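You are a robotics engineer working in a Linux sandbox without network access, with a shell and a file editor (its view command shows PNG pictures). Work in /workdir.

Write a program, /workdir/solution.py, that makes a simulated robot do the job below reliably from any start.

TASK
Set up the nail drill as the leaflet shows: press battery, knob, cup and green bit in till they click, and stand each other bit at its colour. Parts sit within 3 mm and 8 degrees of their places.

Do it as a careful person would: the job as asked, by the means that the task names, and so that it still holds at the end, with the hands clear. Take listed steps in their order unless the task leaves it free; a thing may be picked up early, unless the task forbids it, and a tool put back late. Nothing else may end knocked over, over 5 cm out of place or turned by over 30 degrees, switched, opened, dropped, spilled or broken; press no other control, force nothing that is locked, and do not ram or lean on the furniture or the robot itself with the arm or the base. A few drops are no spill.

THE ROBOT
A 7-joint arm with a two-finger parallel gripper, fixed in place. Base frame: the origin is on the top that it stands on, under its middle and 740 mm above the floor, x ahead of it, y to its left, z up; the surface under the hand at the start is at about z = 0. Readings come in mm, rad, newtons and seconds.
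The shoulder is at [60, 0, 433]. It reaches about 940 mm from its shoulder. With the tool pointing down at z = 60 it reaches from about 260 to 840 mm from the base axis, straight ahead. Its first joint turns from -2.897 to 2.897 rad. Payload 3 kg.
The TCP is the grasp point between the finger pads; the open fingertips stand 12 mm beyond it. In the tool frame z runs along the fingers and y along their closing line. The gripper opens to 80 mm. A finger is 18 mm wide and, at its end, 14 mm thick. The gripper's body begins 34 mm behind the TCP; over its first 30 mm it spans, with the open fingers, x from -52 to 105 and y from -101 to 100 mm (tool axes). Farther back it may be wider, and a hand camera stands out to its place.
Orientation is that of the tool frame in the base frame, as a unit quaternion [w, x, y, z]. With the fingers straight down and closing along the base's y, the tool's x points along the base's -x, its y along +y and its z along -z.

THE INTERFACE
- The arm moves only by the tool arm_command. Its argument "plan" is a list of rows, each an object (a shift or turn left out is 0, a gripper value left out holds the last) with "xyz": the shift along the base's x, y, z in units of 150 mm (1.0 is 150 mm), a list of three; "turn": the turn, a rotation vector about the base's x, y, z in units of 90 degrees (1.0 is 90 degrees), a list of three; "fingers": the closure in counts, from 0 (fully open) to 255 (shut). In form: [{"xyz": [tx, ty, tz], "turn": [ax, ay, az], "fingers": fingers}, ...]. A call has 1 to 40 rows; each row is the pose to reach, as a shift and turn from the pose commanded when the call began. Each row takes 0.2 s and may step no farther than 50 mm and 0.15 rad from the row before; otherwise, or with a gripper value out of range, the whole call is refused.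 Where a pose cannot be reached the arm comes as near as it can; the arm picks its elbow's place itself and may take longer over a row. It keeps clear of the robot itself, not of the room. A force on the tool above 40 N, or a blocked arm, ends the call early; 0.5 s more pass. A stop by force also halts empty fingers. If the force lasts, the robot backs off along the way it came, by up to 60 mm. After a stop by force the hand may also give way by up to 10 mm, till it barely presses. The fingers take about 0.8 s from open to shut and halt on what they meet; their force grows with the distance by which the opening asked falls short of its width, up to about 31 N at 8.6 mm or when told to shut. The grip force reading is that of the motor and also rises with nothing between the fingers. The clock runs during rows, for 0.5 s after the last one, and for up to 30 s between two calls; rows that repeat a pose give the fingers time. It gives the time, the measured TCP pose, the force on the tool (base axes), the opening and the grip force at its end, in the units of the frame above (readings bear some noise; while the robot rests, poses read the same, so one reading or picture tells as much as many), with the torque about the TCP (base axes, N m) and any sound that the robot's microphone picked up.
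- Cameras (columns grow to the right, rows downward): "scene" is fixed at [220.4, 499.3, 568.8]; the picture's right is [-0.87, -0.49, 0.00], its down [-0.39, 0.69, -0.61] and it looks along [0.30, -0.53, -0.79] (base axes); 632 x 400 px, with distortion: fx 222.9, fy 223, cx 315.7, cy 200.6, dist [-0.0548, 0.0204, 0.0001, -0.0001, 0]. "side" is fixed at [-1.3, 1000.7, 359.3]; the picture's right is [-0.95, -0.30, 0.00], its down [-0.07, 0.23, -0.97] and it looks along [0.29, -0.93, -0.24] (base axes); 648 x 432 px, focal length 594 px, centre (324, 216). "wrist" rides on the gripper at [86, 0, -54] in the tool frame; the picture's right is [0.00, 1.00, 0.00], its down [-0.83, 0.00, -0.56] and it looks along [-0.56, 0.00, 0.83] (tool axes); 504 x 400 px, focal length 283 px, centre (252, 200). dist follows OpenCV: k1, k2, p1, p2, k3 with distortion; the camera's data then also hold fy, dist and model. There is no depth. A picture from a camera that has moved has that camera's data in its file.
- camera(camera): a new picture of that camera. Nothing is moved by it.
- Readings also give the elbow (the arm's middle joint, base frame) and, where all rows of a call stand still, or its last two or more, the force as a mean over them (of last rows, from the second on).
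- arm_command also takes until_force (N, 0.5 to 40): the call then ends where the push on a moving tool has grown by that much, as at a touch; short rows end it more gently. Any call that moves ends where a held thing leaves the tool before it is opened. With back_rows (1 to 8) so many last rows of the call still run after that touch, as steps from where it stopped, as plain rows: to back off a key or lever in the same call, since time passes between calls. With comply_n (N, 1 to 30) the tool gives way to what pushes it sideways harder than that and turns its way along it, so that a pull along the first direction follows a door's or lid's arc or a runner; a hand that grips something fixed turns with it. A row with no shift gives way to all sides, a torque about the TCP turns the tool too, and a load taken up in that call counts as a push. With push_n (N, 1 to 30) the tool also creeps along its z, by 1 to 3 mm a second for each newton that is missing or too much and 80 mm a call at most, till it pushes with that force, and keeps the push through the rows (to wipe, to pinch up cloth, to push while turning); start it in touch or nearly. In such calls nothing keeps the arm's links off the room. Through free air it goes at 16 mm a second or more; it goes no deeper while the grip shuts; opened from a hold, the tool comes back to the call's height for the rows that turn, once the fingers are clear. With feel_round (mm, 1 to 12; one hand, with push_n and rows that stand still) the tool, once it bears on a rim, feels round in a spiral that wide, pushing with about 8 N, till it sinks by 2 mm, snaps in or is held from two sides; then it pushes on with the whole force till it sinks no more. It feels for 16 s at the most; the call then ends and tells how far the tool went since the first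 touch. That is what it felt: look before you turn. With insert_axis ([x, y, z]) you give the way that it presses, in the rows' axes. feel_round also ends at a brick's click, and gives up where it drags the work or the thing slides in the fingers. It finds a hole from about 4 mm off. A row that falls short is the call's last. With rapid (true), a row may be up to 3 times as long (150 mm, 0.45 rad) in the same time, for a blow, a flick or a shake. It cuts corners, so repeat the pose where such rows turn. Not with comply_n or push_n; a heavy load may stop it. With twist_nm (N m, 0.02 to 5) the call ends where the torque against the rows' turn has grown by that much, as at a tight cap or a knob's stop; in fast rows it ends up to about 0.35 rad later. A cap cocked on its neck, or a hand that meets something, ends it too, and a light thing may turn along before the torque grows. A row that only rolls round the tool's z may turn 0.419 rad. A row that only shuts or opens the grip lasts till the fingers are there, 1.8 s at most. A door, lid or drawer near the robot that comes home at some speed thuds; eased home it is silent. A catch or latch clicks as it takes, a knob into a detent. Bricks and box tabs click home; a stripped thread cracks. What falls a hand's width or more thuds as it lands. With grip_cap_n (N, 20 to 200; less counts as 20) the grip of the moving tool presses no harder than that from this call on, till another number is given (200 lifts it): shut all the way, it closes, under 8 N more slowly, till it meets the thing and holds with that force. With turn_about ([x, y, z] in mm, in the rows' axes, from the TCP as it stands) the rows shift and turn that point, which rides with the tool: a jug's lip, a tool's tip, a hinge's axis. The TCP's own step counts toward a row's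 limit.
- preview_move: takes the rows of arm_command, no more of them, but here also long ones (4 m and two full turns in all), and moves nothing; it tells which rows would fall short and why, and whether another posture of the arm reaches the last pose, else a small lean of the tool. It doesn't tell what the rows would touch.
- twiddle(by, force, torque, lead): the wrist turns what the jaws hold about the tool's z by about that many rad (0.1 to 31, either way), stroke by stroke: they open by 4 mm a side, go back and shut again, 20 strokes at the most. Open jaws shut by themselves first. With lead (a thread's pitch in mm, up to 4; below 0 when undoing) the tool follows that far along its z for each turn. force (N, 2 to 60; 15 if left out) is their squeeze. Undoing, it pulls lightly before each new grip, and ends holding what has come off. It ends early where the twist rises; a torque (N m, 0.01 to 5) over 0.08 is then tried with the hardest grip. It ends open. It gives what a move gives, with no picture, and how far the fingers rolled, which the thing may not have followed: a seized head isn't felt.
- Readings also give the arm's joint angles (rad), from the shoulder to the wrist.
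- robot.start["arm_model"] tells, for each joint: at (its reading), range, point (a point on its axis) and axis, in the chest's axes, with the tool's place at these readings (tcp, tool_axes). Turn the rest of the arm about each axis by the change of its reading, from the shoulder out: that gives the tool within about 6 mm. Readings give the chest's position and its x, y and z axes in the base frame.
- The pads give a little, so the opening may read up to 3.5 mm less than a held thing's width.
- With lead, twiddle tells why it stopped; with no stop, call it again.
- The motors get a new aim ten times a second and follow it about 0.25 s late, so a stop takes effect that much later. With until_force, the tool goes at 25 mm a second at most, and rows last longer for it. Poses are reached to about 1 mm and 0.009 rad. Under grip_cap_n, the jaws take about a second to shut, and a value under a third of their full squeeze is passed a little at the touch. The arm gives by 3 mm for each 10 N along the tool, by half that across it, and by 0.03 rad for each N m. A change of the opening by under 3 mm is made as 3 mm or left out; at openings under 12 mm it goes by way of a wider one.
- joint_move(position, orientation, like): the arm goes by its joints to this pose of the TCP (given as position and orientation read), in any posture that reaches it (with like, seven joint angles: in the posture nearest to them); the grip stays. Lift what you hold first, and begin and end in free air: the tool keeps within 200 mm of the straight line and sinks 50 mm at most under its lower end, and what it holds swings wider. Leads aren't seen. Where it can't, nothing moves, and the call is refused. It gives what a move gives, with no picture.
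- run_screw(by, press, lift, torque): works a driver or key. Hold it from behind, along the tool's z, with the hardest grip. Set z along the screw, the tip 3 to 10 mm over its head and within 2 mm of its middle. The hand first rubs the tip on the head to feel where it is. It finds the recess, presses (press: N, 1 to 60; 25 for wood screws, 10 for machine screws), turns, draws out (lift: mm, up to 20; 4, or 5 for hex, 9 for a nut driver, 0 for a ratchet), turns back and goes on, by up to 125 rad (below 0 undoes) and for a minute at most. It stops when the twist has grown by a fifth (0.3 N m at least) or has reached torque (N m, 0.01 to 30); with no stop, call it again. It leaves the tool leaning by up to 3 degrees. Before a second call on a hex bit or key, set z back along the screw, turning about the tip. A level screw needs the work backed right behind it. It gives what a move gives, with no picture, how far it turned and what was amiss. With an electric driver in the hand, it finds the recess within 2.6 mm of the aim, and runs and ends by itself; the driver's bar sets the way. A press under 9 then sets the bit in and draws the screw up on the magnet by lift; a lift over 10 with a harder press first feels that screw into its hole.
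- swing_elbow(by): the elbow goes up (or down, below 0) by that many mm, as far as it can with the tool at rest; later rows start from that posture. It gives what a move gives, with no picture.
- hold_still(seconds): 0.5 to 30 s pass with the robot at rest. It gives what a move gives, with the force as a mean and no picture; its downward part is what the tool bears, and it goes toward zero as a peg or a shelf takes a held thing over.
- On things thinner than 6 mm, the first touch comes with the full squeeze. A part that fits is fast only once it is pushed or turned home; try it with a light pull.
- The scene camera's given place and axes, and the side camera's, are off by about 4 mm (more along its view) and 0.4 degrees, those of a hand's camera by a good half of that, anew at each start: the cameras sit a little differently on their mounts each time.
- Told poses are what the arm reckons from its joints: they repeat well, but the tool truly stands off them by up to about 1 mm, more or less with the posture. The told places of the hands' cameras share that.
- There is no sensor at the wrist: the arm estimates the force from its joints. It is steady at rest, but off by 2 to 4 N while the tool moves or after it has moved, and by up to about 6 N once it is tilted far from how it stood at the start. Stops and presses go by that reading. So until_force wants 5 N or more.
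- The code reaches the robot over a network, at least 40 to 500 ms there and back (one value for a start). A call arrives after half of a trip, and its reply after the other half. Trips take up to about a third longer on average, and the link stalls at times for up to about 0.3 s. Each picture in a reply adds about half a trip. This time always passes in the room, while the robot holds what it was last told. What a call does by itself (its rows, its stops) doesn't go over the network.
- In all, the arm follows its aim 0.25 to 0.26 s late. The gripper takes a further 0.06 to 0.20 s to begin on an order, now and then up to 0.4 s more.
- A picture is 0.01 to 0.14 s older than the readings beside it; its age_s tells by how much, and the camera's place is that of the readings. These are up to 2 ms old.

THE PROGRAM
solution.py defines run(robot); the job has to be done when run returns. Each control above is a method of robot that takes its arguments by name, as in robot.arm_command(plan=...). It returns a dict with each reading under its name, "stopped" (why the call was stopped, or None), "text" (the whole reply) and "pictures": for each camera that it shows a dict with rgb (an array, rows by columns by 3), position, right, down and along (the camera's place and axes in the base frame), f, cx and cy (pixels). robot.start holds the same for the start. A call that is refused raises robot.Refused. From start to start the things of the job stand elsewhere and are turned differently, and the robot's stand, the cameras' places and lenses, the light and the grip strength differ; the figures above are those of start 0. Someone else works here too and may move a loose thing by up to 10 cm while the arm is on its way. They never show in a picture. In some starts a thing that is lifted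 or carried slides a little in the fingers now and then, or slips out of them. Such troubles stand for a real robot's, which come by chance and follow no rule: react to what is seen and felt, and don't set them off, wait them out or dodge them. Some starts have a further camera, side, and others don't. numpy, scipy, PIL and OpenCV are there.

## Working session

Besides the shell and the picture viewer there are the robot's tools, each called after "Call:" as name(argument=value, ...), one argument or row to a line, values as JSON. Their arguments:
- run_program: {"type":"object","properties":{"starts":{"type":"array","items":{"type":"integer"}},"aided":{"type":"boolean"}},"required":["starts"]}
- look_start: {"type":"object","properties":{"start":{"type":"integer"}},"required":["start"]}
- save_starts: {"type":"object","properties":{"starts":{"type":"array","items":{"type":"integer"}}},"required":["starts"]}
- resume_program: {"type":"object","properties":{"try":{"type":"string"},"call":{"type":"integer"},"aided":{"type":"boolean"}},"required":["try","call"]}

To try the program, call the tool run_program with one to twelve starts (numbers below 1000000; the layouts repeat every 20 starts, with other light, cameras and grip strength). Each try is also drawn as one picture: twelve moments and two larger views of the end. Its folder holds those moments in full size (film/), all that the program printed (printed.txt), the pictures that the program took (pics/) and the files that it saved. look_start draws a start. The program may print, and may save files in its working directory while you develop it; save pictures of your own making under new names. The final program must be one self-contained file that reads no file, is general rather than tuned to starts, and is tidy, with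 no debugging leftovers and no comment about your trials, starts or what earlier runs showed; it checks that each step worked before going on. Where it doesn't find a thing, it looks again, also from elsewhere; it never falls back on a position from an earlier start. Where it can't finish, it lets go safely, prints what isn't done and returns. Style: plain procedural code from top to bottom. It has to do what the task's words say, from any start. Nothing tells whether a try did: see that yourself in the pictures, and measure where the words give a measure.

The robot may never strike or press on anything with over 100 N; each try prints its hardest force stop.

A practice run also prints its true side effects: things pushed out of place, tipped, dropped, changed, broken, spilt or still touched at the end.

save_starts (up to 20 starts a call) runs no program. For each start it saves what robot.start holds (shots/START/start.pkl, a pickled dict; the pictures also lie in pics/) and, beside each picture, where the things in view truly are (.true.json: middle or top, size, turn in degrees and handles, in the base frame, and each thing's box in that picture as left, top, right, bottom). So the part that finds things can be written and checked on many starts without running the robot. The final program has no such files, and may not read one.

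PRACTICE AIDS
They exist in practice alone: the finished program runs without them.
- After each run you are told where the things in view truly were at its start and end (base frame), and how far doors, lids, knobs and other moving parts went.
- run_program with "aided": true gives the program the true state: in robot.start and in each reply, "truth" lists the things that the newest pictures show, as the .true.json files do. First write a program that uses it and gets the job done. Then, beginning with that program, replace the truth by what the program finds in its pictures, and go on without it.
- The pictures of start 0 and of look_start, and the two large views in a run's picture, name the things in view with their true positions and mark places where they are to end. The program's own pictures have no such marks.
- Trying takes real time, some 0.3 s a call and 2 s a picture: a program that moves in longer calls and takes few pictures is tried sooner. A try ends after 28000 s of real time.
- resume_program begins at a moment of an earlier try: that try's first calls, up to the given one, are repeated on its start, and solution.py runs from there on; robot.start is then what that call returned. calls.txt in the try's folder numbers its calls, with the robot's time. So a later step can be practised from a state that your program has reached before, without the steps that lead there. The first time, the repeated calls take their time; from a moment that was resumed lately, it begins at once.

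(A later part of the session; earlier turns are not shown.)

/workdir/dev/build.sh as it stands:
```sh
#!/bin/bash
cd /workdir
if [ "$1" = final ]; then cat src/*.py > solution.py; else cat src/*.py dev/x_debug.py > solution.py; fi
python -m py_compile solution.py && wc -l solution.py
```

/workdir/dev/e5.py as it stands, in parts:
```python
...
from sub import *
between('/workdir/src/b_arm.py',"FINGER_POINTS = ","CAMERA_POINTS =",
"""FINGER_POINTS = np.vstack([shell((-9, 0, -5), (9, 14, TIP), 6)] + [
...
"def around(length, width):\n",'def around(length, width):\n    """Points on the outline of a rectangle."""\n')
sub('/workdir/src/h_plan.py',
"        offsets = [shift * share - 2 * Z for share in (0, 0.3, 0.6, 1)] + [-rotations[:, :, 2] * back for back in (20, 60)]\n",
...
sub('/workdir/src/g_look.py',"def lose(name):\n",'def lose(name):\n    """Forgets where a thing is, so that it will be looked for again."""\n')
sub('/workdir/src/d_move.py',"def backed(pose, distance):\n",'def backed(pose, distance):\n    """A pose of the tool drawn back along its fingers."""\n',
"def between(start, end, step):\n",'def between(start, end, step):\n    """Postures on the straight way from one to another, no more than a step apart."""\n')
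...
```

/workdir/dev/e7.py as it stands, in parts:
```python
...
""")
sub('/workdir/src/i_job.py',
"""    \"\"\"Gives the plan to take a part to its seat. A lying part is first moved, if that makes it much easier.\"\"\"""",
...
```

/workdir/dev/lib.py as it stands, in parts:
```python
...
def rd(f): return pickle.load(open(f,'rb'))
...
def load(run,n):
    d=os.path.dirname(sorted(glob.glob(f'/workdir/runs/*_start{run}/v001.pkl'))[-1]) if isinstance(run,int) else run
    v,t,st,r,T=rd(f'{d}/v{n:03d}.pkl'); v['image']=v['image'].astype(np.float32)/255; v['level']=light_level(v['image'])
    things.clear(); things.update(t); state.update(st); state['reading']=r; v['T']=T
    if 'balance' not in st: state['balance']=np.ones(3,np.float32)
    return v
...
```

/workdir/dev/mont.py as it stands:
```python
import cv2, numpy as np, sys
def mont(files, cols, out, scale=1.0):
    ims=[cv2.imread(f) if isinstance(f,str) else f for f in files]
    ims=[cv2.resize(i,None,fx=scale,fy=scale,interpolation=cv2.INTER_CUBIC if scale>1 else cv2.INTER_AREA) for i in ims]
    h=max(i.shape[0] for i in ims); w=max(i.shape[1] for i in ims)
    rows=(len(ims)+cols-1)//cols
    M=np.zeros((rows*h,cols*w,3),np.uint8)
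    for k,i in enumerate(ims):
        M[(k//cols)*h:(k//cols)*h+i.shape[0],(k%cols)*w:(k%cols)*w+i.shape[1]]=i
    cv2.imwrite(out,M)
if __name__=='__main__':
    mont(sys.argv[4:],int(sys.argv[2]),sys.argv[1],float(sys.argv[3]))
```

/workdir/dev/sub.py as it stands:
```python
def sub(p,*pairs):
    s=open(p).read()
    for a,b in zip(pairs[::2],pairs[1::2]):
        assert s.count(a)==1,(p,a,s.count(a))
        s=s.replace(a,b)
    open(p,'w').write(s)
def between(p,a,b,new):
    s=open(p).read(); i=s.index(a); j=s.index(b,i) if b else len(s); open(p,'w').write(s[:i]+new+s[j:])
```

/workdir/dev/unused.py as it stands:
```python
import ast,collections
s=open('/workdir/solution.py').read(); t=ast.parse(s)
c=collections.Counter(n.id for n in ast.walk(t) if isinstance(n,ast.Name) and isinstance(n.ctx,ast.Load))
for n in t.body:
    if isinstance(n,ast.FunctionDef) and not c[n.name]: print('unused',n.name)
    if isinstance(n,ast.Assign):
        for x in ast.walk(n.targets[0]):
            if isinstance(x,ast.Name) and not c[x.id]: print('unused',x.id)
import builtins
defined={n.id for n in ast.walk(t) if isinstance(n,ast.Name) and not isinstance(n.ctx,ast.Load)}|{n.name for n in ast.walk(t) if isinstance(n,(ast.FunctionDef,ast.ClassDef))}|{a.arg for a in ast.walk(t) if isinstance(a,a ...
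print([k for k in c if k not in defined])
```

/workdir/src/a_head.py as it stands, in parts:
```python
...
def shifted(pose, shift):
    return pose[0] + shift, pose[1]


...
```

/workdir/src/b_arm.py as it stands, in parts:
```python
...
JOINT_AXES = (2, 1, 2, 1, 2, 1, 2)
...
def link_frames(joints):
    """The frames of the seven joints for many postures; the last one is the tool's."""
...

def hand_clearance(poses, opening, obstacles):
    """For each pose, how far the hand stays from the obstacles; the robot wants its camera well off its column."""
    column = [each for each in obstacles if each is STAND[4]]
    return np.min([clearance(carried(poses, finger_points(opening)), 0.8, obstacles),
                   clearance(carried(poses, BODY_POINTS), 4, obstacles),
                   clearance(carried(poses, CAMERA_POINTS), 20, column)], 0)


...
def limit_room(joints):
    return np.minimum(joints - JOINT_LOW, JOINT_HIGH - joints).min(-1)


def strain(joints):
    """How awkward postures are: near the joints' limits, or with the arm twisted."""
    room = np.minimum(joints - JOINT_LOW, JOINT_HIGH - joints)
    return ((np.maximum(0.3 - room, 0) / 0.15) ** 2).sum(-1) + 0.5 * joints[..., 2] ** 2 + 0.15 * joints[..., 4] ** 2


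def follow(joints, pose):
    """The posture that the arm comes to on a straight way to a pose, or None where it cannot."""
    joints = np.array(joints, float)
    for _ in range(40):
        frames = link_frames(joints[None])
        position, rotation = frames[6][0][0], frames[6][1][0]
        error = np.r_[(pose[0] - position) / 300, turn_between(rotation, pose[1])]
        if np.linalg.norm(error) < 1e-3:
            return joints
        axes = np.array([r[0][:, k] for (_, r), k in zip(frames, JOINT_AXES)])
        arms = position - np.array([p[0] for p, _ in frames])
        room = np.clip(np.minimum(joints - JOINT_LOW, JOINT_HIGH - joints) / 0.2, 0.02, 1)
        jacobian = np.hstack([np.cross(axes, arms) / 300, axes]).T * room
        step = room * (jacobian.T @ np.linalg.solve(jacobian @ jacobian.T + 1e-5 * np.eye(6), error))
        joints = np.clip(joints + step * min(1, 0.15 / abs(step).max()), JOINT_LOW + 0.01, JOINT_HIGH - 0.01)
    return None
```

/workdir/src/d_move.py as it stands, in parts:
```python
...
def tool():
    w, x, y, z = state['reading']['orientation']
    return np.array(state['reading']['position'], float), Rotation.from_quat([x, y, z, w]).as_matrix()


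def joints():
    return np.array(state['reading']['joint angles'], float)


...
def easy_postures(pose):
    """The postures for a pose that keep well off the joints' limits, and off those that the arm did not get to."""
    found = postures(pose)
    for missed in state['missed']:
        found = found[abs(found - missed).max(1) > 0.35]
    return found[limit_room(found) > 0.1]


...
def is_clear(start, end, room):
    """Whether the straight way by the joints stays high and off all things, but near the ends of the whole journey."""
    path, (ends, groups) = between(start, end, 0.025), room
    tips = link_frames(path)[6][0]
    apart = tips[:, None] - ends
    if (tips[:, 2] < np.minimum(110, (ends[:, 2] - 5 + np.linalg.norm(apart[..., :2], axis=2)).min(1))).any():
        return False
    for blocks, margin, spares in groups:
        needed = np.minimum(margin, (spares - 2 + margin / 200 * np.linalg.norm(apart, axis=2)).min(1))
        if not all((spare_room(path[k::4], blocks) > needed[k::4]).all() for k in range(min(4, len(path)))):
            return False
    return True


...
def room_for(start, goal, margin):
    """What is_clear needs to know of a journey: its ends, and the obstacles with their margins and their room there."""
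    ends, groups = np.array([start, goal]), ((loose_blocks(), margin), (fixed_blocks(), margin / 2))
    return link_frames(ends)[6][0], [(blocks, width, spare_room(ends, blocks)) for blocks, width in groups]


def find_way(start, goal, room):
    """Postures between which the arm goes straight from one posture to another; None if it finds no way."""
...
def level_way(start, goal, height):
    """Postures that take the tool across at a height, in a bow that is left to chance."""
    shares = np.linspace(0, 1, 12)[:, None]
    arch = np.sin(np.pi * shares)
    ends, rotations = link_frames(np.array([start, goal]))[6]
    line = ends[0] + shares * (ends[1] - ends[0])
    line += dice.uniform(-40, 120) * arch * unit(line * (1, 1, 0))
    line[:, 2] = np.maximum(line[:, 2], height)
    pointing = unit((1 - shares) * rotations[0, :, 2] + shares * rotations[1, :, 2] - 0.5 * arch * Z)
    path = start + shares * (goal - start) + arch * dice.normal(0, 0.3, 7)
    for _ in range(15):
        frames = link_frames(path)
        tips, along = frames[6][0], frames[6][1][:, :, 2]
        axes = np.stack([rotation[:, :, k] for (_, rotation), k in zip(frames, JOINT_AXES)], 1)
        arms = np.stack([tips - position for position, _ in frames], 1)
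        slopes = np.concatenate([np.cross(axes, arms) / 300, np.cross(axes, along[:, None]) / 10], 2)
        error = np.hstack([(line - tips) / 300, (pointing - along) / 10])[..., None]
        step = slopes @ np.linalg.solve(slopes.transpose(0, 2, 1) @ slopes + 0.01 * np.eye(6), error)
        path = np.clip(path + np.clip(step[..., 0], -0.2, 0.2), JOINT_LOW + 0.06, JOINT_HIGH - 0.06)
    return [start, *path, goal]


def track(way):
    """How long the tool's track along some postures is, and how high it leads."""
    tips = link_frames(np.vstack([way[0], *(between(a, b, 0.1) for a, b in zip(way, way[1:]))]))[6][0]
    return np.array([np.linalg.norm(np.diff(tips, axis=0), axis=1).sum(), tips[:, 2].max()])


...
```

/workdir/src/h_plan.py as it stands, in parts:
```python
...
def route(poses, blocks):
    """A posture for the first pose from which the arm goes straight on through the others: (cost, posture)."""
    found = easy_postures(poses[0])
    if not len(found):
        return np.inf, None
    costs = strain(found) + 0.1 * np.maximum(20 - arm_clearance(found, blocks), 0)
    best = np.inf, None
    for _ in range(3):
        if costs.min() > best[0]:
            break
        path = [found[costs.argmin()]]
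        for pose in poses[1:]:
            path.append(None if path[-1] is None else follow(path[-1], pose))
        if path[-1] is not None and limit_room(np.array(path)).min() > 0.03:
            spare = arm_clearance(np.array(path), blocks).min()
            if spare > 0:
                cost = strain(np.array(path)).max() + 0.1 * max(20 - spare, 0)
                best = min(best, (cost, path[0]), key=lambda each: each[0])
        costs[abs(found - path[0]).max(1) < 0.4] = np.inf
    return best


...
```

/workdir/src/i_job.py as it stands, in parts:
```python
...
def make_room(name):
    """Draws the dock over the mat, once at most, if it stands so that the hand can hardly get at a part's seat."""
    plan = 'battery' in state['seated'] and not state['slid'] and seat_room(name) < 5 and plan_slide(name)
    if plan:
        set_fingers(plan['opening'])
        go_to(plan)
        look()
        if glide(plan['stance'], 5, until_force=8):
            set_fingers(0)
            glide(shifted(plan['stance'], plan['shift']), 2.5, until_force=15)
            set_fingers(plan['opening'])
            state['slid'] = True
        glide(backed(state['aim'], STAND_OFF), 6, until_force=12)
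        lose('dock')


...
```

Call:
resume_program(
  try="038_start381",
  call=461,
)

```text
start 381: the program ran to its end; ended at 906 s after 3 calls; force stops 0; side effects: drill bit blue is still touched; picture: runs/040_start381/film.png
truly, at the start (base frame, mm): nail drill dock middle [371.0, -43.0, 26.0], turned 145.0 degrees; drill handpiece middle [558.0, 81.0, 59.0], turned 42.0 degrees; polishing bit middle [216.0, -249.0, 28.0], turned 47.0 degrees; polishing bit middle [240.0, -72.0, 7.0], turned 84.0 degrees; polishing bit middle [299.0, -216.0, 29.0], turned 47.0 degrees; polishing bit middle [242.0, -162.0, 27.0], turned 47.0 degrees; drill battery pack middle [531.0, 218.0, 49.0], turned -118.0 degrees; speed knob middle [492.0, 149.0, 29.0], turned 42.0 degrees; handpiece cup middle [611.0, 135.0, 30.0], turned 42.0 degrees; polishing bit middle [154.0, -189.0, 30.0], turned 47.0 degrees; nail drill leaflet middle [630.0, -172.0, 133.0], turned -132.0 degrees; nail drill parts board middle [214.0, -191.0, 10.0], turned -133.0 degrees
truly, at the end (base frame, mm): nail drill dock middle [437.0, -24.0, 26.0], turned 147.0 degrees; drill handpiece middle [378.0, -12.0, 99.0], turned 28.0 degrees; polishing bit middle [215.0, -253.0, 28.0], turned 48.0 degrees; polishing bit middle [223.0, -542.0, 365.0], turned -5.0 degrees; polishing bit middle [298.0, -220.0, 29.0], turned 48.0 degrees; polishing bit middle [239.0, -166.0, 27.0], turned 48.0 degrees; drill battery pack middle [472.0, -73.0, 44.0], turned 146.0 degrees; speed knob middle [426.0, -40.0, 49.0], turned 166.0 degrees; handpiece cup middle [378.0, -12.0, 50.0], turned -121.0 degrees; polishing bit middle [378.0, -12.0, 163.0], turned 110.0 degrees
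{'stopped': None, 'time_s': 901.7, 'position': [309.1, -486.9, 356.0], 'orientation': [0.27, 0.525, 0.791, -0.158], 'force': [-7.0, -5.4, 1.1], 'torque': [0.52, -0.31, 0.35], 'finger_gap': 10.8, 'finger_force': 23.2, 'joint angles': [-1.009, -0.014, -0.138, 2.583, -0.264, -0.066, 0.291], 'elbow': [92.1, -71.1, 750.0], 'chest position': [-0.2, -0.1, 433.1], 'chest axes': [[1.0, -0.0001, 0.0003], [0.0001, 1.0, 0.0001], [-0.0003, -0.0001, 1.0]]}
time_s: 901.7
position: [309.1, -486.9, 356.0]
orientation: [0.27, 0.525, 0.791, -0.158]
force: [-7.0, -5.4, 1.1]
torque: [0.52, -0.31, 0.35]
finger_gap: 10.8
finger_force: 23.2
joint angles: [-1.009, -0.014, -0.138, 2.583, -0.264, -0.066, 0.291]
elbow: [92.1, -71.1, 750.0]
chest position: [-0.2, -0.1, 433.1]
chest axes: [[1.0, -0.0001, 0.0003], [0.0001, 1.0, 0.0001], [-0.0003, -0.0001, 1.0]]
```

```bash
cd /workdir; cat > solution.py <<'E'
def run(robot):
    r=robot.start
    for k in range(6):
        print(r['time_s'],r['position'],r['force'],r['joint angles'],r['stopped'])
        r=robot.hold_still(seconds=1.0)
E
cat > dev/t84.py <<'E'
exec(open('/workdir/dev/lib.py').read())
def sv(q):
    frames=link_frames(np.array(q)[None]); p=frames[6][0][0]
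    axes = np.array([r[0][:, k] for (_, r), k in zip(frames, JOINT_AXES)])
    arms = p - np.array([p[0] for p, _ in frames])
    u,s,vt=np.linalg.svd(np.hstack([np.cross(axes, arms) / 300, axes]).T); return s,u[:,-1]
for q in ([-1.119, -0.019, -0.105, 2.538, -0.382, -0.054, 0.452],[-1.009, -0.014, -0.138, 2.583, -0.264, -0.066, 0.291],[0.276, -0.136, -0.375, 2.512, -0.073, 0.757, -0.044]): print(np.round(sv(q)[0],4).tolist(),sv(q)[1])
S=[]
for f in glob.glob('/workdir/runs/03[5-8]*/v*.pkl'):
    r=rd(f)[3]; S.append((sv(r['joint angles'])[0][-1],np.linalg.norm(r['force']),f,r['joint angles']))
S.sort(key=lambda e:e[0]); print(len(S),np.percentile([s[0] for s in S],[1,5,10,25,50]).round(3).tolist())
for s in S[:25]: print(round(s[0],4),round(s[1],1),s[2][14:],s[3])
E
python dev/t84.py
```

```text
[3.2099, 3.1186, 1.2059, 0.7626, 0.5163, 0.0432] [ 0.23  0.19 -0.18 -0.6   0.46 -0.55]
[3.1961, 3.0682, 1.1783, 0.7566, 0.5027, 0.0341] [ 0.23  0.22 -0.1  -0.55  0.52 -0.56]
[2.9398, 2.6119, 1.2173, 0.7971, 0.5514, 0.429] [ 0.44 -0.21 -0.09  0.75  0.34  0.28]
3257 [0.059, 0.096, 0.115, 0.178, 0.307]
0.0173 0.8 036_start370/v036.pkl [-0.206, 0.602, -0.293, 2.724, 1.574, -0.225, -1.569]
0.0235 2.0 035_start369/v115.pkl [-1.438, 0.452, 0.586, 2.749, 1.667, -0.209, -0.415]
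0.0294 2.7 036_start371/v133.pkl [-1.292, 0.407, 0.499, 2.772, 1.751, -0.152, -0.361]
0.0297 0.9 036_start374/v088.pkl [-0.269, 0.199, -0.098, 2.806, -1.97, -0.148, 1.084]
0.0356 1.7 036_start374/v126.pkl [-1.349, 0.433, 0.508, 2.74, 1.775, -0.178, 1.068]
0.0357 2.7 036_start371/v130.pkl [-1.182, 0.396, 0.393, 2.77, 1.759, -0.11, -0.36]
0.0369 1.4 035_start379/v103.pkl [-0.724, 0.466, -0.471, 2.719, -1.733, -0.223, -1.827]
0.0372 3.0 037_start371/v118.pkl [-1.203, 0.398, 0.428, 2.759, 1.808, -0.141, 1.005]
0.0394 1.2 035_start370/v061.pkl [-0.754, 0.204, -0.047, 2.793, -2.077, -0.161, 1.035]
0.0403 0.8 035_start360/v019.pkl [1.211, 0.436, -0.288, 2.623, -1.353, -0.246, -3.272]
0.0404 1.8 036_start374/v087.pkl [0.024, 0.192, -0.374, 2.794, -2.007, -0.202, 1.15]
0.0408 1.3 036_start370/v067.pkl [-0.567, 0.209, -0.229, 2.794, -2.025, -0.192, 0.88]
0.0417 1.7 036_start372/v009.pkl [-0.058, 0.33, -0.368, 2.768, -1.3, -0.241, 0.061]
0.0417 3.2 035_start369/v102.pkl [-0.155, 0.463, -0.326, 2.644, -1.709, -0.094, -0.956]
0.0418 2.1 035_start377/v114.pkl [-0.066, 0.361, 0.209, 2.759, 1.55, -0.073, -0.454]
0.044 4.5 037_start371/v115.pkl [-1.11, 0.398, 0.34, 2.754, 1.829, -0.108, 0.991]
0.0444 2.3 036_start374/v129.pkl [-1.473, 0.45, 0.627, 2.745, 1.752, -0.232, 1.075]
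0.0449 1.2 036_start390/v067.pkl [-0.569, 0.213, -0.23, 2.787, -2.046, -0.199, 0.974]
0.0451 2.0 035_start379/v098.pkl [-0.867, 0.258, -0.375, 2.944, -1.36, -0.056, 0.721]
0.0452 2.4 037_start367/v027.pkl [-0.017, 0.422, -0.044, 2.744, 1.689, -0.072, 0.84]
0.0461 3.0 035_start377/v027.pkl [-1.199, 0.461, 0.225, 2.742, -1.745, -0.086, -0.449]
0.0466 0.8 035_start369/v118.pkl [-1.515, 0.471, 0.658, 2.731, 1.735, -0.246, -0.503]
0.0482 1.4 037_start372/v009.pkl [-0.049, 0.333, -0.374, 2.775, -1.26, -0.248, 0.024]
0.0485 1.2 037_start367/v100.pkl [0.065, 0.108, -0.049, 2.779, -2.072, -0.253, 1.105]
0.0488 2.2 035_start369/v101.pkl [-0.136, 0.398, -0.339, 2.723, -1.487, -0.066, -1.178]
```

Call:
resume_program(
  try="038_start381",
  call=461,
)

```text
start 381: the program ran to its end; ended at 915 s after 6 calls; force stops 1, the hardest at 79 N; side effects: drill bit blue is still touched; picture: runs/041_start381/film.png
truly, at the start (base frame, mm): nail drill dock middle [371.0, -43.0, 26.0], turned 145.0 degrees; drill handpiece middle [558.0, 81.0, 59.0], turned 42.0 degrees; polishing bit middle [216.0, -249.0, 28.0], turned 47.0 degrees; polishing bit middle [240.0, -72.0, 7.0], turned 84.0 degrees; polishing bit middle [299.0, -216.0, 29.0], turned 47.0 degrees; polishing bit middle [242.0, -162.0, 27.0], turned 47.0 degrees; drill battery pack middle [531.0, 218.0, 49.0], turned -118.0 degrees; speed knob middle [492.0, 149.0, 29.0], turned 42.0 degrees; handpiece cup middle [611.0, 135.0, 30.0], turned 42.0 degrees; polishing bit middle [154.0, -189.0, 30.0], turned 47.0 degrees; nail drill leaflet middle [630.0, -172.0, 133.0], turned -132.0 degrees; nail drill parts board middle [214.0, -191.0, 10.0], turned -133.0 degrees
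truly, at the end (base frame, mm): nail drill dock middle [437.0, -24.0, 26.0], turned 147.0 degrees; drill handpiece middle [378.0, -12.0, 99.0], turned 28.0 degrees; polishing bit middle [215.0, -253.0, 28.0], turned 48.0 degrees; polishing bit middle [228.0, -539.0, 363.0], turned -4.0 degrees; polishing bit middle [298.0, -220.0, 29.0], turned 48.0 degrees; polishing bit middle [239.0, -166.0, 27.0], turned 48.0 degrees; drill battery pack middle [472.0, -73.0, 44.0], turned 146.0 degrees; speed knob middle [426.0, -40.0, 49.0], turned 166.0 degrees; handpiece cup middle [378.0, -12.0, 50.0], turned -121.0 degrees; polishing bit middle [378.0, -12.0, 163.0], turned 110.0 degrees
901.7 [309.1, -486.9, 356.0] [-7.0, -5.4, 1.1] [-1.009, -0.014, -0.138, 2.583, -0.264, -0.066, 0.291] None
903.5 [269.8, -517.3, 363.0] [26.9, -0.8, -6.8] [-1.124, -0.002, -0.143, 2.527, -0.497, -0.026, 0.482] the force on the tool passed its limit at 79 N (the readings are from after the stop); the commanded pose is now the measured one
907.1 [228.0, -539.3, 376.1] [1.4, -0.4, -0.7] [-1.138, -0.012, -0.199, 2.512, -0.438, -0.012, 0.485] None
909.0 [227.7, -539.3, 375.9] [0.7, -0.1, -1.4] [-1.136, -0.012, -0.199, 2.513, -0.424, -0.012, 0.471] None
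910.9 [227.3, -539.4, 376.2] [0.2, -1.6, -1.2] [-1.136, -0.012, -0.199, 2.513, -0.426, -0.012, 0.473] None
912.8 [227.2, -539.4, 376.2] [0.1, -1.7, -1.5] [-1.136, -0.012, -0.199, 2.513, -0.422, -0.012, 0.471] None
```

```bash
cd /workdir; cat > dev/t85.py <<'E'
exec(open('/workdir/dev/lib.py').read())
def jac(q):
    frames=link_frames(np.array(q)[None]); p=frames[6][0][0]
    axes = np.array([r[0][:, k] for (_, r), k in zip(frames, JOINT_AXES)])
    arms = p - np.array([p[0] for p, _ in frames])
    return np.hstack([np.cross(axes, arms) / 1000, axes]).T
def meas(q):
    J=jac(q); out=[]
    for C in ([.2e-3]*3+[.03]*3,[1]*6):
        u,s,vt=np.linalg.svd(J/np.sqrt(C)[:,None]); out.append(s[-1])
    return out[0],out[1],u[:,-1],vt[-2],vt[-1]
for q in ([-1.119, -0.019, -0.105, 2.538, -0.382, -0.054, 0.452],[-1.009, -0.014, -0.138, 2.583, -0.264, -0.066, 0.291],[-1.136, -0.012, -0.199, 2.513, -0.424, -0.012, 0.471],[-0.206, 0.602, -0.293, 2.724, 1.574, -0.225, -1.569],[-0.269, 0.199, -0.098, 2.806, -1.97, -0.148, 1.084]): print(*[np.round(x,3) for x in meas(q)])
S=[]
for f in glob.glob('/workdir/runs/0[23]*/v*.pkl'):
    try: r=rd(f)[3]
    except Exception: continue
    S.append((*meas(r['joint angles'])[:2],np.linalg.norm(r['force']),f,r['joint angles']))
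pickle.dump(S,open('/workdir/out/post.pkl','wb'))
S.sort(key=lambda e:e[0]); print(len(S),np.percentile([s[0] for s in S],[1,5,10,25,50]).round(3).tolist())
for s in S[:14]: print(round(s[0],3),round(s[1],4),round(s[2],1),s[3][14:],s[4])
print('small q2')
for s in [s for s in S if abs(s[4][1])<0.1][:14]: print(round(s[0],3),round(s[1],4),round(s[2],1),s[3][14:],s[4])
E
python dev/t85.py; grep -h SHORT runs/03*/log.txt | cut -c1-120 | head -20
```

```text
0.265 0.029 [-0.52 -0.43  0.4   0.4  -0.3   0.37] [ 0.18 -0.03 -0.09  0.03  0.72  0.02 -0.66] [-0.68 -0.    0.71  0.01  0.14 -0.01 -0.12]
0.207 0.024 [-0.52 -0.51  0.22  0.38 -0.36  0.38] [ 0.18 -0.01 -0.08  0.02  0.73  0.01 -0.65] [-0.68 -0.    0.71  0.01  0.14 -0.   -0.12]
0.393 0.043 [-0.51 -0.47  0.36  0.39 -0.34  0.36] [ 0.09 -0.01 -0.03  0.01  0.73  0.02 -0.68] [-0.7   0.    0.71  0.01  0.06 -0.   -0.05]
0.119 0.008 [ 0.67 -0.19  0.6   0.23  0.29 -0.16] [-0.12  0.01  0.09 -0.19  0.66 -0.05 -0.71] [-0.69 -0.12  0.57  0.01 -0.2  -0.38  0.03]
0.209 0.014 [ 0.39 -0.03  0.84 -0.09  0.37  0.02] [ 0.7  -0.03 -0.68  0.01  0.12 -0.13 -0.07] [ 0.13  0.06 -0.04 -0.17 -0.63 -0.05  0.74]
9187 [0.464, 0.677, 0.824, 1.27, 2.228]
0.109 0.0077 1.6 029_start288/v022.pkl [-0.257, 0.578, 0.321, 2.735, -1.581, -0.22, -2.641]
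0.119 0.0084 0.8 036_start370/v036.pkl [-0.206, 0.602, -0.293, 2.724, 1.574, -0.225, -1.569]
0.129 0.0088 2.6 029_start284/v027.pkl [-0.618, 0.44, -0.241, 2.777, -1.515, -0.138, -0.581]
0.165 0.011 2.0 035_start369/v115.pkl [-1.438, 0.452, 0.586, 2.749, 1.667, -0.209, -0.415]
0.186 0.0125 1.0 022_start278/v032.pkl [0.447, 0.604, -0.188, 2.78, -1.691, -0.15, -1.295]
0.195 0.0129 3.6 032_start304/v186.pkl [-0.838, 0.445, 0.572, 2.758, 1.703, -0.201, -1.52]
0.208 0.0136 1.6 034_start341/v030.pkl [0.04, 0.559, -0.532, 2.779, -1.7, -0.141, 0.949]
0.209 0.0135 2.7 036_start371/v133.pkl [-1.292, 0.407, 0.499, 2.772, 1.751, -0.152, -0.361]
0.209 0.0139 0.9 036_start374/v088.pkl [-0.269, 0.199, -0.098, 2.806, -1.97, -0.148, 1.084]
0.237 0.0159 0.6 022_start262/v066.pkl [0.616, 0.206, -0.162, 2.786, -2.009, -0.154, 1.112]
0.243 0.0158 1.5 022_start271/v102.pkl [-1.297, 0.421, 0.494, 2.756, 1.777, -0.159, 1.592]
0.251 0.0166 1.7 036_start374/v126.pkl [-1.349, 0.433, 0.508, 2.74, 1.775, -0.178, 1.068]
0.253 0.0166 2.7 036_start371/v130.pkl [-1.182, 0.396, 0.393, 2.77, 1.759, -0.11, -0.36]
0.258 0.0175 1.4 035_start379/v103.pkl [-0.724, 0.466, -0.471, 2.719, -1.733, -0.223, -1.827]
small q2
0.261 0.0188 2.6 022_start267/v079.pkl [-0.021, 0.096, 0.04, 2.791, -2.066, -0.232, 1.103]
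0.273 0.027 1.5 022_start278/v083.pkl [1.799, -0.042, -0.661, 2.85, 2.461, -0.079, -2.36]
0.276 0.0266 2.1 022_start278/v082.pkl [1.902, -0.086, -0.744, 2.868, 2.347, -0.117, -2.234]
0.335 0.0249 2.3 022_start267/v078.pkl [0.042, 0.08, -0.002, 2.77, -2.168, -0.25, 1.23]
0.392 0.0284 0.8 037_start367/v099.pkl [0.124, 0.089, -0.086, 2.758, -2.173, -0.265, 1.232]
0.487 0.0369 1.2 037_start367/v098.pkl [0.183, 0.051, -0.119, 2.737, -2.311, -0.288, 1.4]
0.499 0.0407 2.9 022_start267/v077.pkl [0.159, 0.056, -0.063, 2.714, -2.391, -0.286, 1.518]
0.788 0.0662 1.8 037_start367/v101.pkl [0.218, -0.003, -0.134, 2.702, -2.545, -0.363, 1.662]
0.802 0.0685 1.7 022_start267/v080.pkl [0.328, -0.01, -0.19, 2.686, -2.639, -0.36, 1.812]
1.033 0.1319 3.1 021_start237/v069.pkl [0.293, 0.077, 0.115, 2.843, -0.044, 0.229, -2.841]
1.051 0.1503 1.9 029_start285/v064.pkl [0.454, 0.082, 0.072, 2.834, -0.012, 0.232, -3.196]
1.051 0.1425 2.0 035_start377/v079.pkl [0.522, 0.084, -0.093, 2.838, 0.026, 0.232, -2.218]
1.061 0.1664 1.2 033_start337/v117.pkl [0.377, 0.079, 0.049, 2.838, 0.056, 0.236, -1.194]
1.069 0.15 2.5 034_start357/v137.pkl [0.339, 0.077, 0.077, 2.838, -0.016, 0.239, -1.951]
332s    SHORT [ 0.  -0.1  3. ] call 199 time_s: 332.4 position: [354.6, 80.6, 68.6] orientation: [0.007, 0.217, 0.976, 0
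332s    SHORT [ 0.1 -0.2  3. ] call 200 time_s: 333.2 position: [354.7, 80.5, 67.6] orientation: [0.007, 0.217, 0.976, 0
333s    SHORT [-0.2 -0.2  3.3] call 201 time_s: 334.0 position: [354.4, 80.5, 66.9] orientation: [0.007, 0.217, 0.976, 0
742s    SHORT [ 0.6 -0.4  3. ] call 454 time_s: 742.9 position: [388.5, 147.7, 69.7] orientation: [-0.022, 0.626, 0.78, 
483s    SHORT [-0.2 -0.5  3.5] call 292 time_s: 484.0 position: [403.4, -93.0, 74.1] orientation: [0.001, 0.954, -0.299,
644s    SHORT [0.5 0.7 3.4] call 301 time_s: 645.2 position: [360.4, 256.7, 89.3] orientation: [0.005, 0.783, -0.622, 0.
676s    SHORT [-0.1  0.   3. ] call 324 time_s: 677.3 position: [360.9, 254.8, 90.3] orientation: [-0.001, 0.783, -0.622
677s    SHORT [-0.1  0.1  3.8] call 325 time_s: 678.5 position: [360.9, 254.9, 90.1] orientation: [-0.001, 0.783, -0.622
736s    SHORT [-0.3 -0.2  3. ] call 369 time_s: 737.4 position: [361.3, 257.8, 68.4] orientation: [0.008, 0.784, -0.62, 
740s    SHORT [0.1 0.4 3.7] call 388 time_s: 740.8 position: [386.3, 187.2, 60.5] orientation: [0.054, -0.414, 0.909, 0.
562s    SHORT [0.  0.3 3.1] call 260 time_s: 563.1 position: [319.3, 310.8, 74.1] orientation: [-0.005, -0.663, 0.748, -
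567s    SHORT [-0.3  0.1  3.2] call 265 time_s: 568.1 position: [319.0, 310.6, 69.2] orientation: [-0.003, -0.663, 0.748
518s    SHORT [0.5 2.  2.3] call 265 time_s: 519.1 position: [387.9, 249.4, 74.3] orientation: [0.182, 0.805, 0.461, -0.
712s    SHORT [-0.4 -0.1  3.2] call 373 time_s: 712.8 position: [326.2, 144.1, 61.1] orientation: [0.049, -0.652, 0.755,
328s    SHORT [ 0.1 -0.2  3.6] call 169 time_s: 329.1 position: [472.4, -0.8, 73.1] orientation: [0.008, -0.329, 0.944, 
546s    SHORT [1.3 0.2 3. ] call 319 time_s: 547.4 position: [387.8, -71.5, 178.5] orientation: [-0.002, 0.947, 0.004, -
552s    SHORT [ 1.6 -2.8  1.5] call 251 time_s: 554.0 position: [584.0, 420.3, 797.6] orientation: [0.508, -0.004, 0.761
295s    SHORT [0.  0.2 3. ] call 158 time_s: 296.2 position: [290.5, 228.1, 67.0] orientation: [0.002, 0.827, -0.562, 0.
386s    SHORT [ 0.  -0.1  3. ] call 211 time_s: 386.9 position: [472.2, -1.6, 73.9] orientation: [-0.008, -0.331, 0.943,
387s    SHORT [-0.2  0.   3.8] call 212 time_s: 387.9 position: [472.0, -1.5, 73.7] orientation: [-0.007, -0.33, 0.944, 
```

```bash
cd /workdir; python - <<'E'
exec(open('/workdir/dev/sub.py').read())
sub('src/b_arm.py','''def hand_clearance(''','''def jacobians(frames):
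    """For each posture and joint, how the tool shifts (in units of 300 mm) and turns with it."""
    axes = np.stack([rotation[:, :, k] for (_, rotation), k in zip(frames, JOINT_AXES)], 1)
    arms = np.stack([frames[6][0] - position for position, _ in frames], 1)
    return np.concatenate([np.cross(axes, arms) / 300, axes], 2)


def hand_clearance(''','''        axes = np.array([r[0][:, k] for (_, r), k in zip(frames, JOINT_AXES)])
        arms = position - np.array([p[0] for p, _ in frames])
''','','''        jacobian = np.hstack([np.cross(axes, arms) / 300, axes]).T * room
''','''        jacobian = jacobians(frames)[0].T * room
''','''def strain(joints):''','''def is_shaky(joints):
    """Which postures the arm cannot rest in: those near singular, with the upper arm upright and the wrist in line."""
    shaky = (abs(joints[:, 1]) < 0.25) & (np.cos(joints[:, 4]) > 0.3) & (joints[:, 5] < 0.5)
    if shaky.any():
        shaky[shaky] = np.linalg.svd(jacobians(link_frames(joints[shaky])), compute_uv=False)[:, -1] < 0.11
    return shaky


def strain(joints):''')
sub('src/d_move.py','''        axes = np.stack([rotation[:, :, k] for (_, rotation), k in zip(frames, JOINT_AXES)], 1)
        arms = np.stack([tips - position for position, _ in frames], 1)
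        slopes = np.concatenate([np.cross(axes, arms) / 300, np.cross(axes, along[:, None]) / 10], 2)
''','''        slopes = jacobians(frames)
        slopes[..., 3:] = np.cross(slopes[..., 3:], along[:, None]) / 10
''','''    return found[limit_room(found) > 0.1]''','''    return found[(limit_room(found) > 0.1) & ~is_shaky(found)]''',
'''        return False
    for blocks, margin, spares in groups:''','''        return False
    if is_shaky(path[np.linalg.norm(apart, axis=2).min(1) > 30]).any():
        return False
    for blocks, margin, spares in groups:''')
sub('src/h_plan.py','''limit_room(np.array(path)).min() > 0.03:''','''limit_room(np.array(path)).min() > 0.03 and not is_shaky(np.array(path)).any():''')
E
cat > dev/t86.py <<'E'
exec(open('/workdir/dev/lib.py').read())
S=rd('/workdir/out/post.pkl'); Q=np.array([s[4] for s in S]); print(is_shaky(Q).sum(),'of',len(Q)); print(Q[is_shaky(Q)][:10])
print(is_shaky(np.array([[-1.119, -0.019, -0.105, 2.538, -0.382, -0.054, 0.452],[-1.009, -0.014, -0.138, 2.583, -0.264, -0.066, 0.291],[-1.136, -0.012, -0.199, 2.513, -0.424, -0.012, 0.471]])), is_shaky(np.zeros((0,7))))
# all near-singular postures with upright upper arm and wrist in line: are they caught?
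R=dice.uniform((-2,-.25,-1.5,.8,-1.25,-.57,-3),(2,.25,1.5,3,1.25,3.1,2),(200000,7)); sv=np.linalg.svd(jacobians(link_frames(R)),compute_uv=False)[:,-1]
print((sv<.06).mean(),is_shaky(R[sv<.06]).mean(),np.percentile(R[sv<.06][:,5],[0,5,25,50,75,95,100]))
v=load('/workdir/runs/038_start381',90); state['missed']=[]; state['shyness']=0
goal=np.array(rd('/workdir/runs/038_start381/v093.pkl')[3]['joint angles'])
for k in range(3):
    t=time.time(); w=find_way(joints(),goal,room_for(joints(),goal,39)); print(w and track(w),time.time()-t)
print(follow(joints(),shifted(tool(),Z*30)))
E
python dev/t86.py; awk 'length>120' src/*.py
cat > solution.py <<'E'
import numpy as np
def run(robot):
    r=robot.start; d=np.array([20,34.6,0])/40
    print(r['position'],r['finger_gap'],r['force'])
    for k in range(16):
        r=robot.arm_command(plan=[{'xyz':(d*2.5/150).tolist()}])
        print(r['position'],r['force'],r['torque'],r['stopped'])
        if r['stopped'] or np.linalg.norm(r['force'])>30: break
E
```

```text
1 of 9187
[[-0.52  0.23 -0.11  2.76 -0.84  0.01 -1.11]]
[ True  True  True] []
0.08046 0.7526721352224708 [-0.57 -0.41 -0.26 -0.14  0.47  2.59  3.1 ]
[1772.23  510.1 ] 2.6244242191314697
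[1724.82  723.56] 1.3958420753479004
[2146.46  733.25] 1.6513290405273438
[-0.01  0.42 -0.52  2.89 -1.51 -0.06  0.61]
```

Call:
resume_program(
  try="038_start386",
  call=392,
)

```text
start 386: the program ran to its end; ended at 705 s after 16 calls; force stops 0; side effects: drill battery is still touched; picture: runs/042_start386/film.png
truly, at the start (base frame, mm): nail drill dock middle [312.0, 123.0, 26.0], turned 156.0 degrees; drill handpiece middle [312.0, 319.0, 59.0], turned 92.0 degrees; polishing bit middle [312.0, -173.0, 28.0], turned 100.0 degrees; polishing bit middle [179.0, -114.0, 29.0], turned 100.0 degrees; polishing bit middle [336.0, -87.0, 29.0], turned 100.0 degrees; polishing bit middle [258.0, -100.0, 27.0], turned 100.0 degrees; drill battery pack middle [189.0, 384.0, 49.0], turned -68.0 degrees; speed knob middle [217.0, 310.0, 29.0], turned 92.0 degrees; handpiece cup middle [411.0, 422.0, 15.0], turned -75.0 degrees; polishing bit middle [228.0, -187.0, 30.0], turned 100.0 degrees; nail drill leaflet middle [545.0, 114.0, 133.0], turned -84.0 degrees; nail drill parts board middle [265.0, -140.0, 10.0], turned -80.0 degrees
truly, at the end (base frame, mm): nail drill dock middle [327.0, 155.0, 26.0], turned 158.0 degrees; drill handpiece middle [268.0, 156.0, 99.0], turned -23.0 degrees; polishing bit middle [312.0, -173.0, 28.0], turned 100.0 degrees; polishing bit middle [179.0, -114.0, 29.0], turned 100.0 degrees; polishing bit middle [336.0, -87.0, 29.0], turned 100.0 degrees; polishing bit middle [258.0, -100.0, 27.0], turned 100.0 degrees; drill battery pack middle [371.0, 114.0, 43.0], turned 156.0 degrees; speed knob middle [320.0, 137.0, 49.0], turned -115.0 degrees; handpiece cup middle [267.0, 156.0, 50.0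], turned -22.0 degrees; polishing bit middle [268.0, 156.0, 163.0], turned -179.0 degrees; nail drill leaflet middle [545.0, 114.0, 133.0], turned -84.0 degrees; nail drill parts board middle [251.0, 352.0, 10.0], turned -88.0 degrees; nail drill parts board middle [265.0, -140.0, 10.0], turned -80.0 degrees
[354.8, 81.1, 65.0] 20.6 [0.3, -0.5, -0.6]
[354.9, 81.4, 65.0] [-1.8, -6.2, 1.0] [-0.3, -0.03, 0.13] None
[356.5, 84.2, 64.7] [-1.5, -6.0, 0.3] [-0.17, -0.28, 0.19] None
[357.8, 86.6, 64.6] [-1.6, -5.8, 1.1] [-0.17, -0.15, 0.35] None
[358.4, 88.5, 64.7] [-1.5, -5.8, 1.9] [-0.06, -0.2, 0.3] None
[359.6, 91.1, 64.8] [-2.2, -6.8, 3.1] [-0.15, -0.35, 0.43] None
[360.8, 93.4, 64.6] [-2.8, -6.4, 1.9] [-0.08, -0.17, 0.31] None
[361.7, 94.6, 64.8] [-2.5, -6.3, 0.9] [-0.1, -0.12, 0.3] None
[363.0, 97.3, 64.9] [-3.1, -5.7, 0.0] [-0.1, -0.19, 0.3] None
[364.9, 99.9, 64.6] [-2.1, -5.5, 0.7] [0.08, -0.22, 0.19] None
[365.7, 101.1, 64.6] [-4.0, -7.5, 1.7] [0.04, -0.36, 0.19] None
[366.7, 103.4, 64.8] [-3.3, -6.4, 0.8] [0.0, -0.26, 0.29] None
[367.8, 105.9, 64.5] [-2.6, -5.4, 0.4] [0.09, -0.27, 0.3] None
[368.6, 108.1, 64.7] [-2.6, -5.8, 1.3] [0.06, -0.19, 0.15] None
[369.7, 110.5, 64.5] [-2.4, -6.3, 0.4] [0.07, -0.13, 0.3] None
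[371.2, 113.0, 64.5] [-2.8, -5.9, 0.2] [-0.06, -0.04, 0.33] None
[372.3, 114.3, 64.6] [-2.6, -5.7, 0.7] [-0.15, -0.09, 0.36] None
```

```bash
cd /workdir; python - <<'E'
exec(open('/workdir/dev/sub.py').read())
sub('src/b_arm.py'," & (joints[:, 5] < 0.5)","")
sub('src/i_job.py',"plan['shift']), 2.5, until_force=15)","plan['shift']), 1.5, until_force=28)")
E
python dev/t86.py | head -12
cat > solution.py <<'E'
import numpy as np
def run(robot):
    r=robot.start; d=np.array([20,34.6,0])
    print(r['position'],r['finger_gap'],r['force'])
    r=robot.arm_command(plan=[{'xyz':(d*s/150).tolist()} for s in np.linspace(0,1,28)[1:]],until_force=28)
    print(r['position'],r['force'],r['torque'],r['stopped'])
E
```

```text
1 of 9187
[[-0.52  0.23 -0.11  2.76 -0.84  0.01 -1.11]]
[ True  True  True] []
0.08046 1.0 [-0.57 -0.41 -0.26 -0.14  0.47  2.59  3.1 ]
[1772.23  510.1 ] 3.3375601768493652
[1724.82  723.56] 2.207524299621582
[2146.46  733.25] 1.8214707374572754
[-0.01  0.42 -0.52  2.89 -1.51 -0.06  0.61]
```

Call:
resume_program(
  try="038_start386",
  call=392,
)

```text
start 386: the program ran to its end; ended at 695 s after 1 calls; force stops 0; side effects: drill battery is still touched; picture: runs/043_start386/film.png
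truly, at the start (base frame, mm): nail drill dock middle [312.0, 123.0, 26.0], turned 156.0 degrees; drill handpiece middle [312.0, 319.0, 59.0], turned 92.0 degrees; polishing bit middle [312.0, -173.0, 28.0], turned 100.0 degrees; polishing bit middle [179.0, -114.0, 29.0], turned 100.0 degrees; polishing bit middle [336.0, -87.0, 29.0], turned 100.0 degrees; polishing bit middle [258.0, -100.0, 27.0], turned 100.0 degrees; drill battery pack middle [189.0, 384.0, 49.0], turned -68.0 degrees; speed knob middle [217.0, 310.0, 29.0], turned 92.0 degrees; handpiece cup middle [411.0, 422.0, 15.0], turned -75.0 degrees; polishing bit middle [228.0, -187.0, 30.0], turned 100.0 degrees; nail drill leaflet middle [545.0, 114.0, 133.0], turned -84.0 degrees; nail drill parts board middle [265.0, -140.0, 10.0], turned -80.0 degrees
truly, at the end (base frame, mm): nail drill dock middle [329.0, 156.0, 26.0], turned 158.0 degrees; drill handpiece middle [269.0, 156.0, 99.0], turned -23.0 degrees; polishing bit middle [312.0, -173.0, 28.0], turned 100.0 degrees; polishing bit middle [179.0, -114.0, 29.0], turned 100.0 degrees; polishing bit middle [336.0, -87.0, 29.0], turned 100.0 degrees; polishing bit middle [258.0, -100.0, 27.0], turned 100.0 degrees; drill battery pack middle [373.0, 114.0, 43.0], turned 157.0 degrees; speed knob middle [321.0, 137.0, 49.0], turned -115.0 degrees; handpiece cup middle [269.0, 156.0, 50.0], turned -22.0 degrees; polishing bit middle [269.0, 156.0, 163.0], turned -179.0 degrees; nail drill leaflet middle [545.0, 114.0, 133.0], turned -84.0 degrees; nail drill parts board middle [251.0, 352.0, 10.0], turned -88.0 degrees; nail drill parts board middle [265.0, -140.0, 10.0], turned -80.0 degrees
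[354.8, 81.1, 65.0] 20.6 [0.3, -0.5, -0.6]
[373.6, 114.9, 64.4] [-3.8, -5.9, 0.8] [-0.1, -0.18, 0.29] None
```

```bash
cd /workdir; dev/build.sh; python dev/unused.py
```

```text
1924 solution.py
['np', 'ConvexHull', 'cv2', 'pickle', 'time', 'Rotation', 'traceback', 'trouble', 'e']
```

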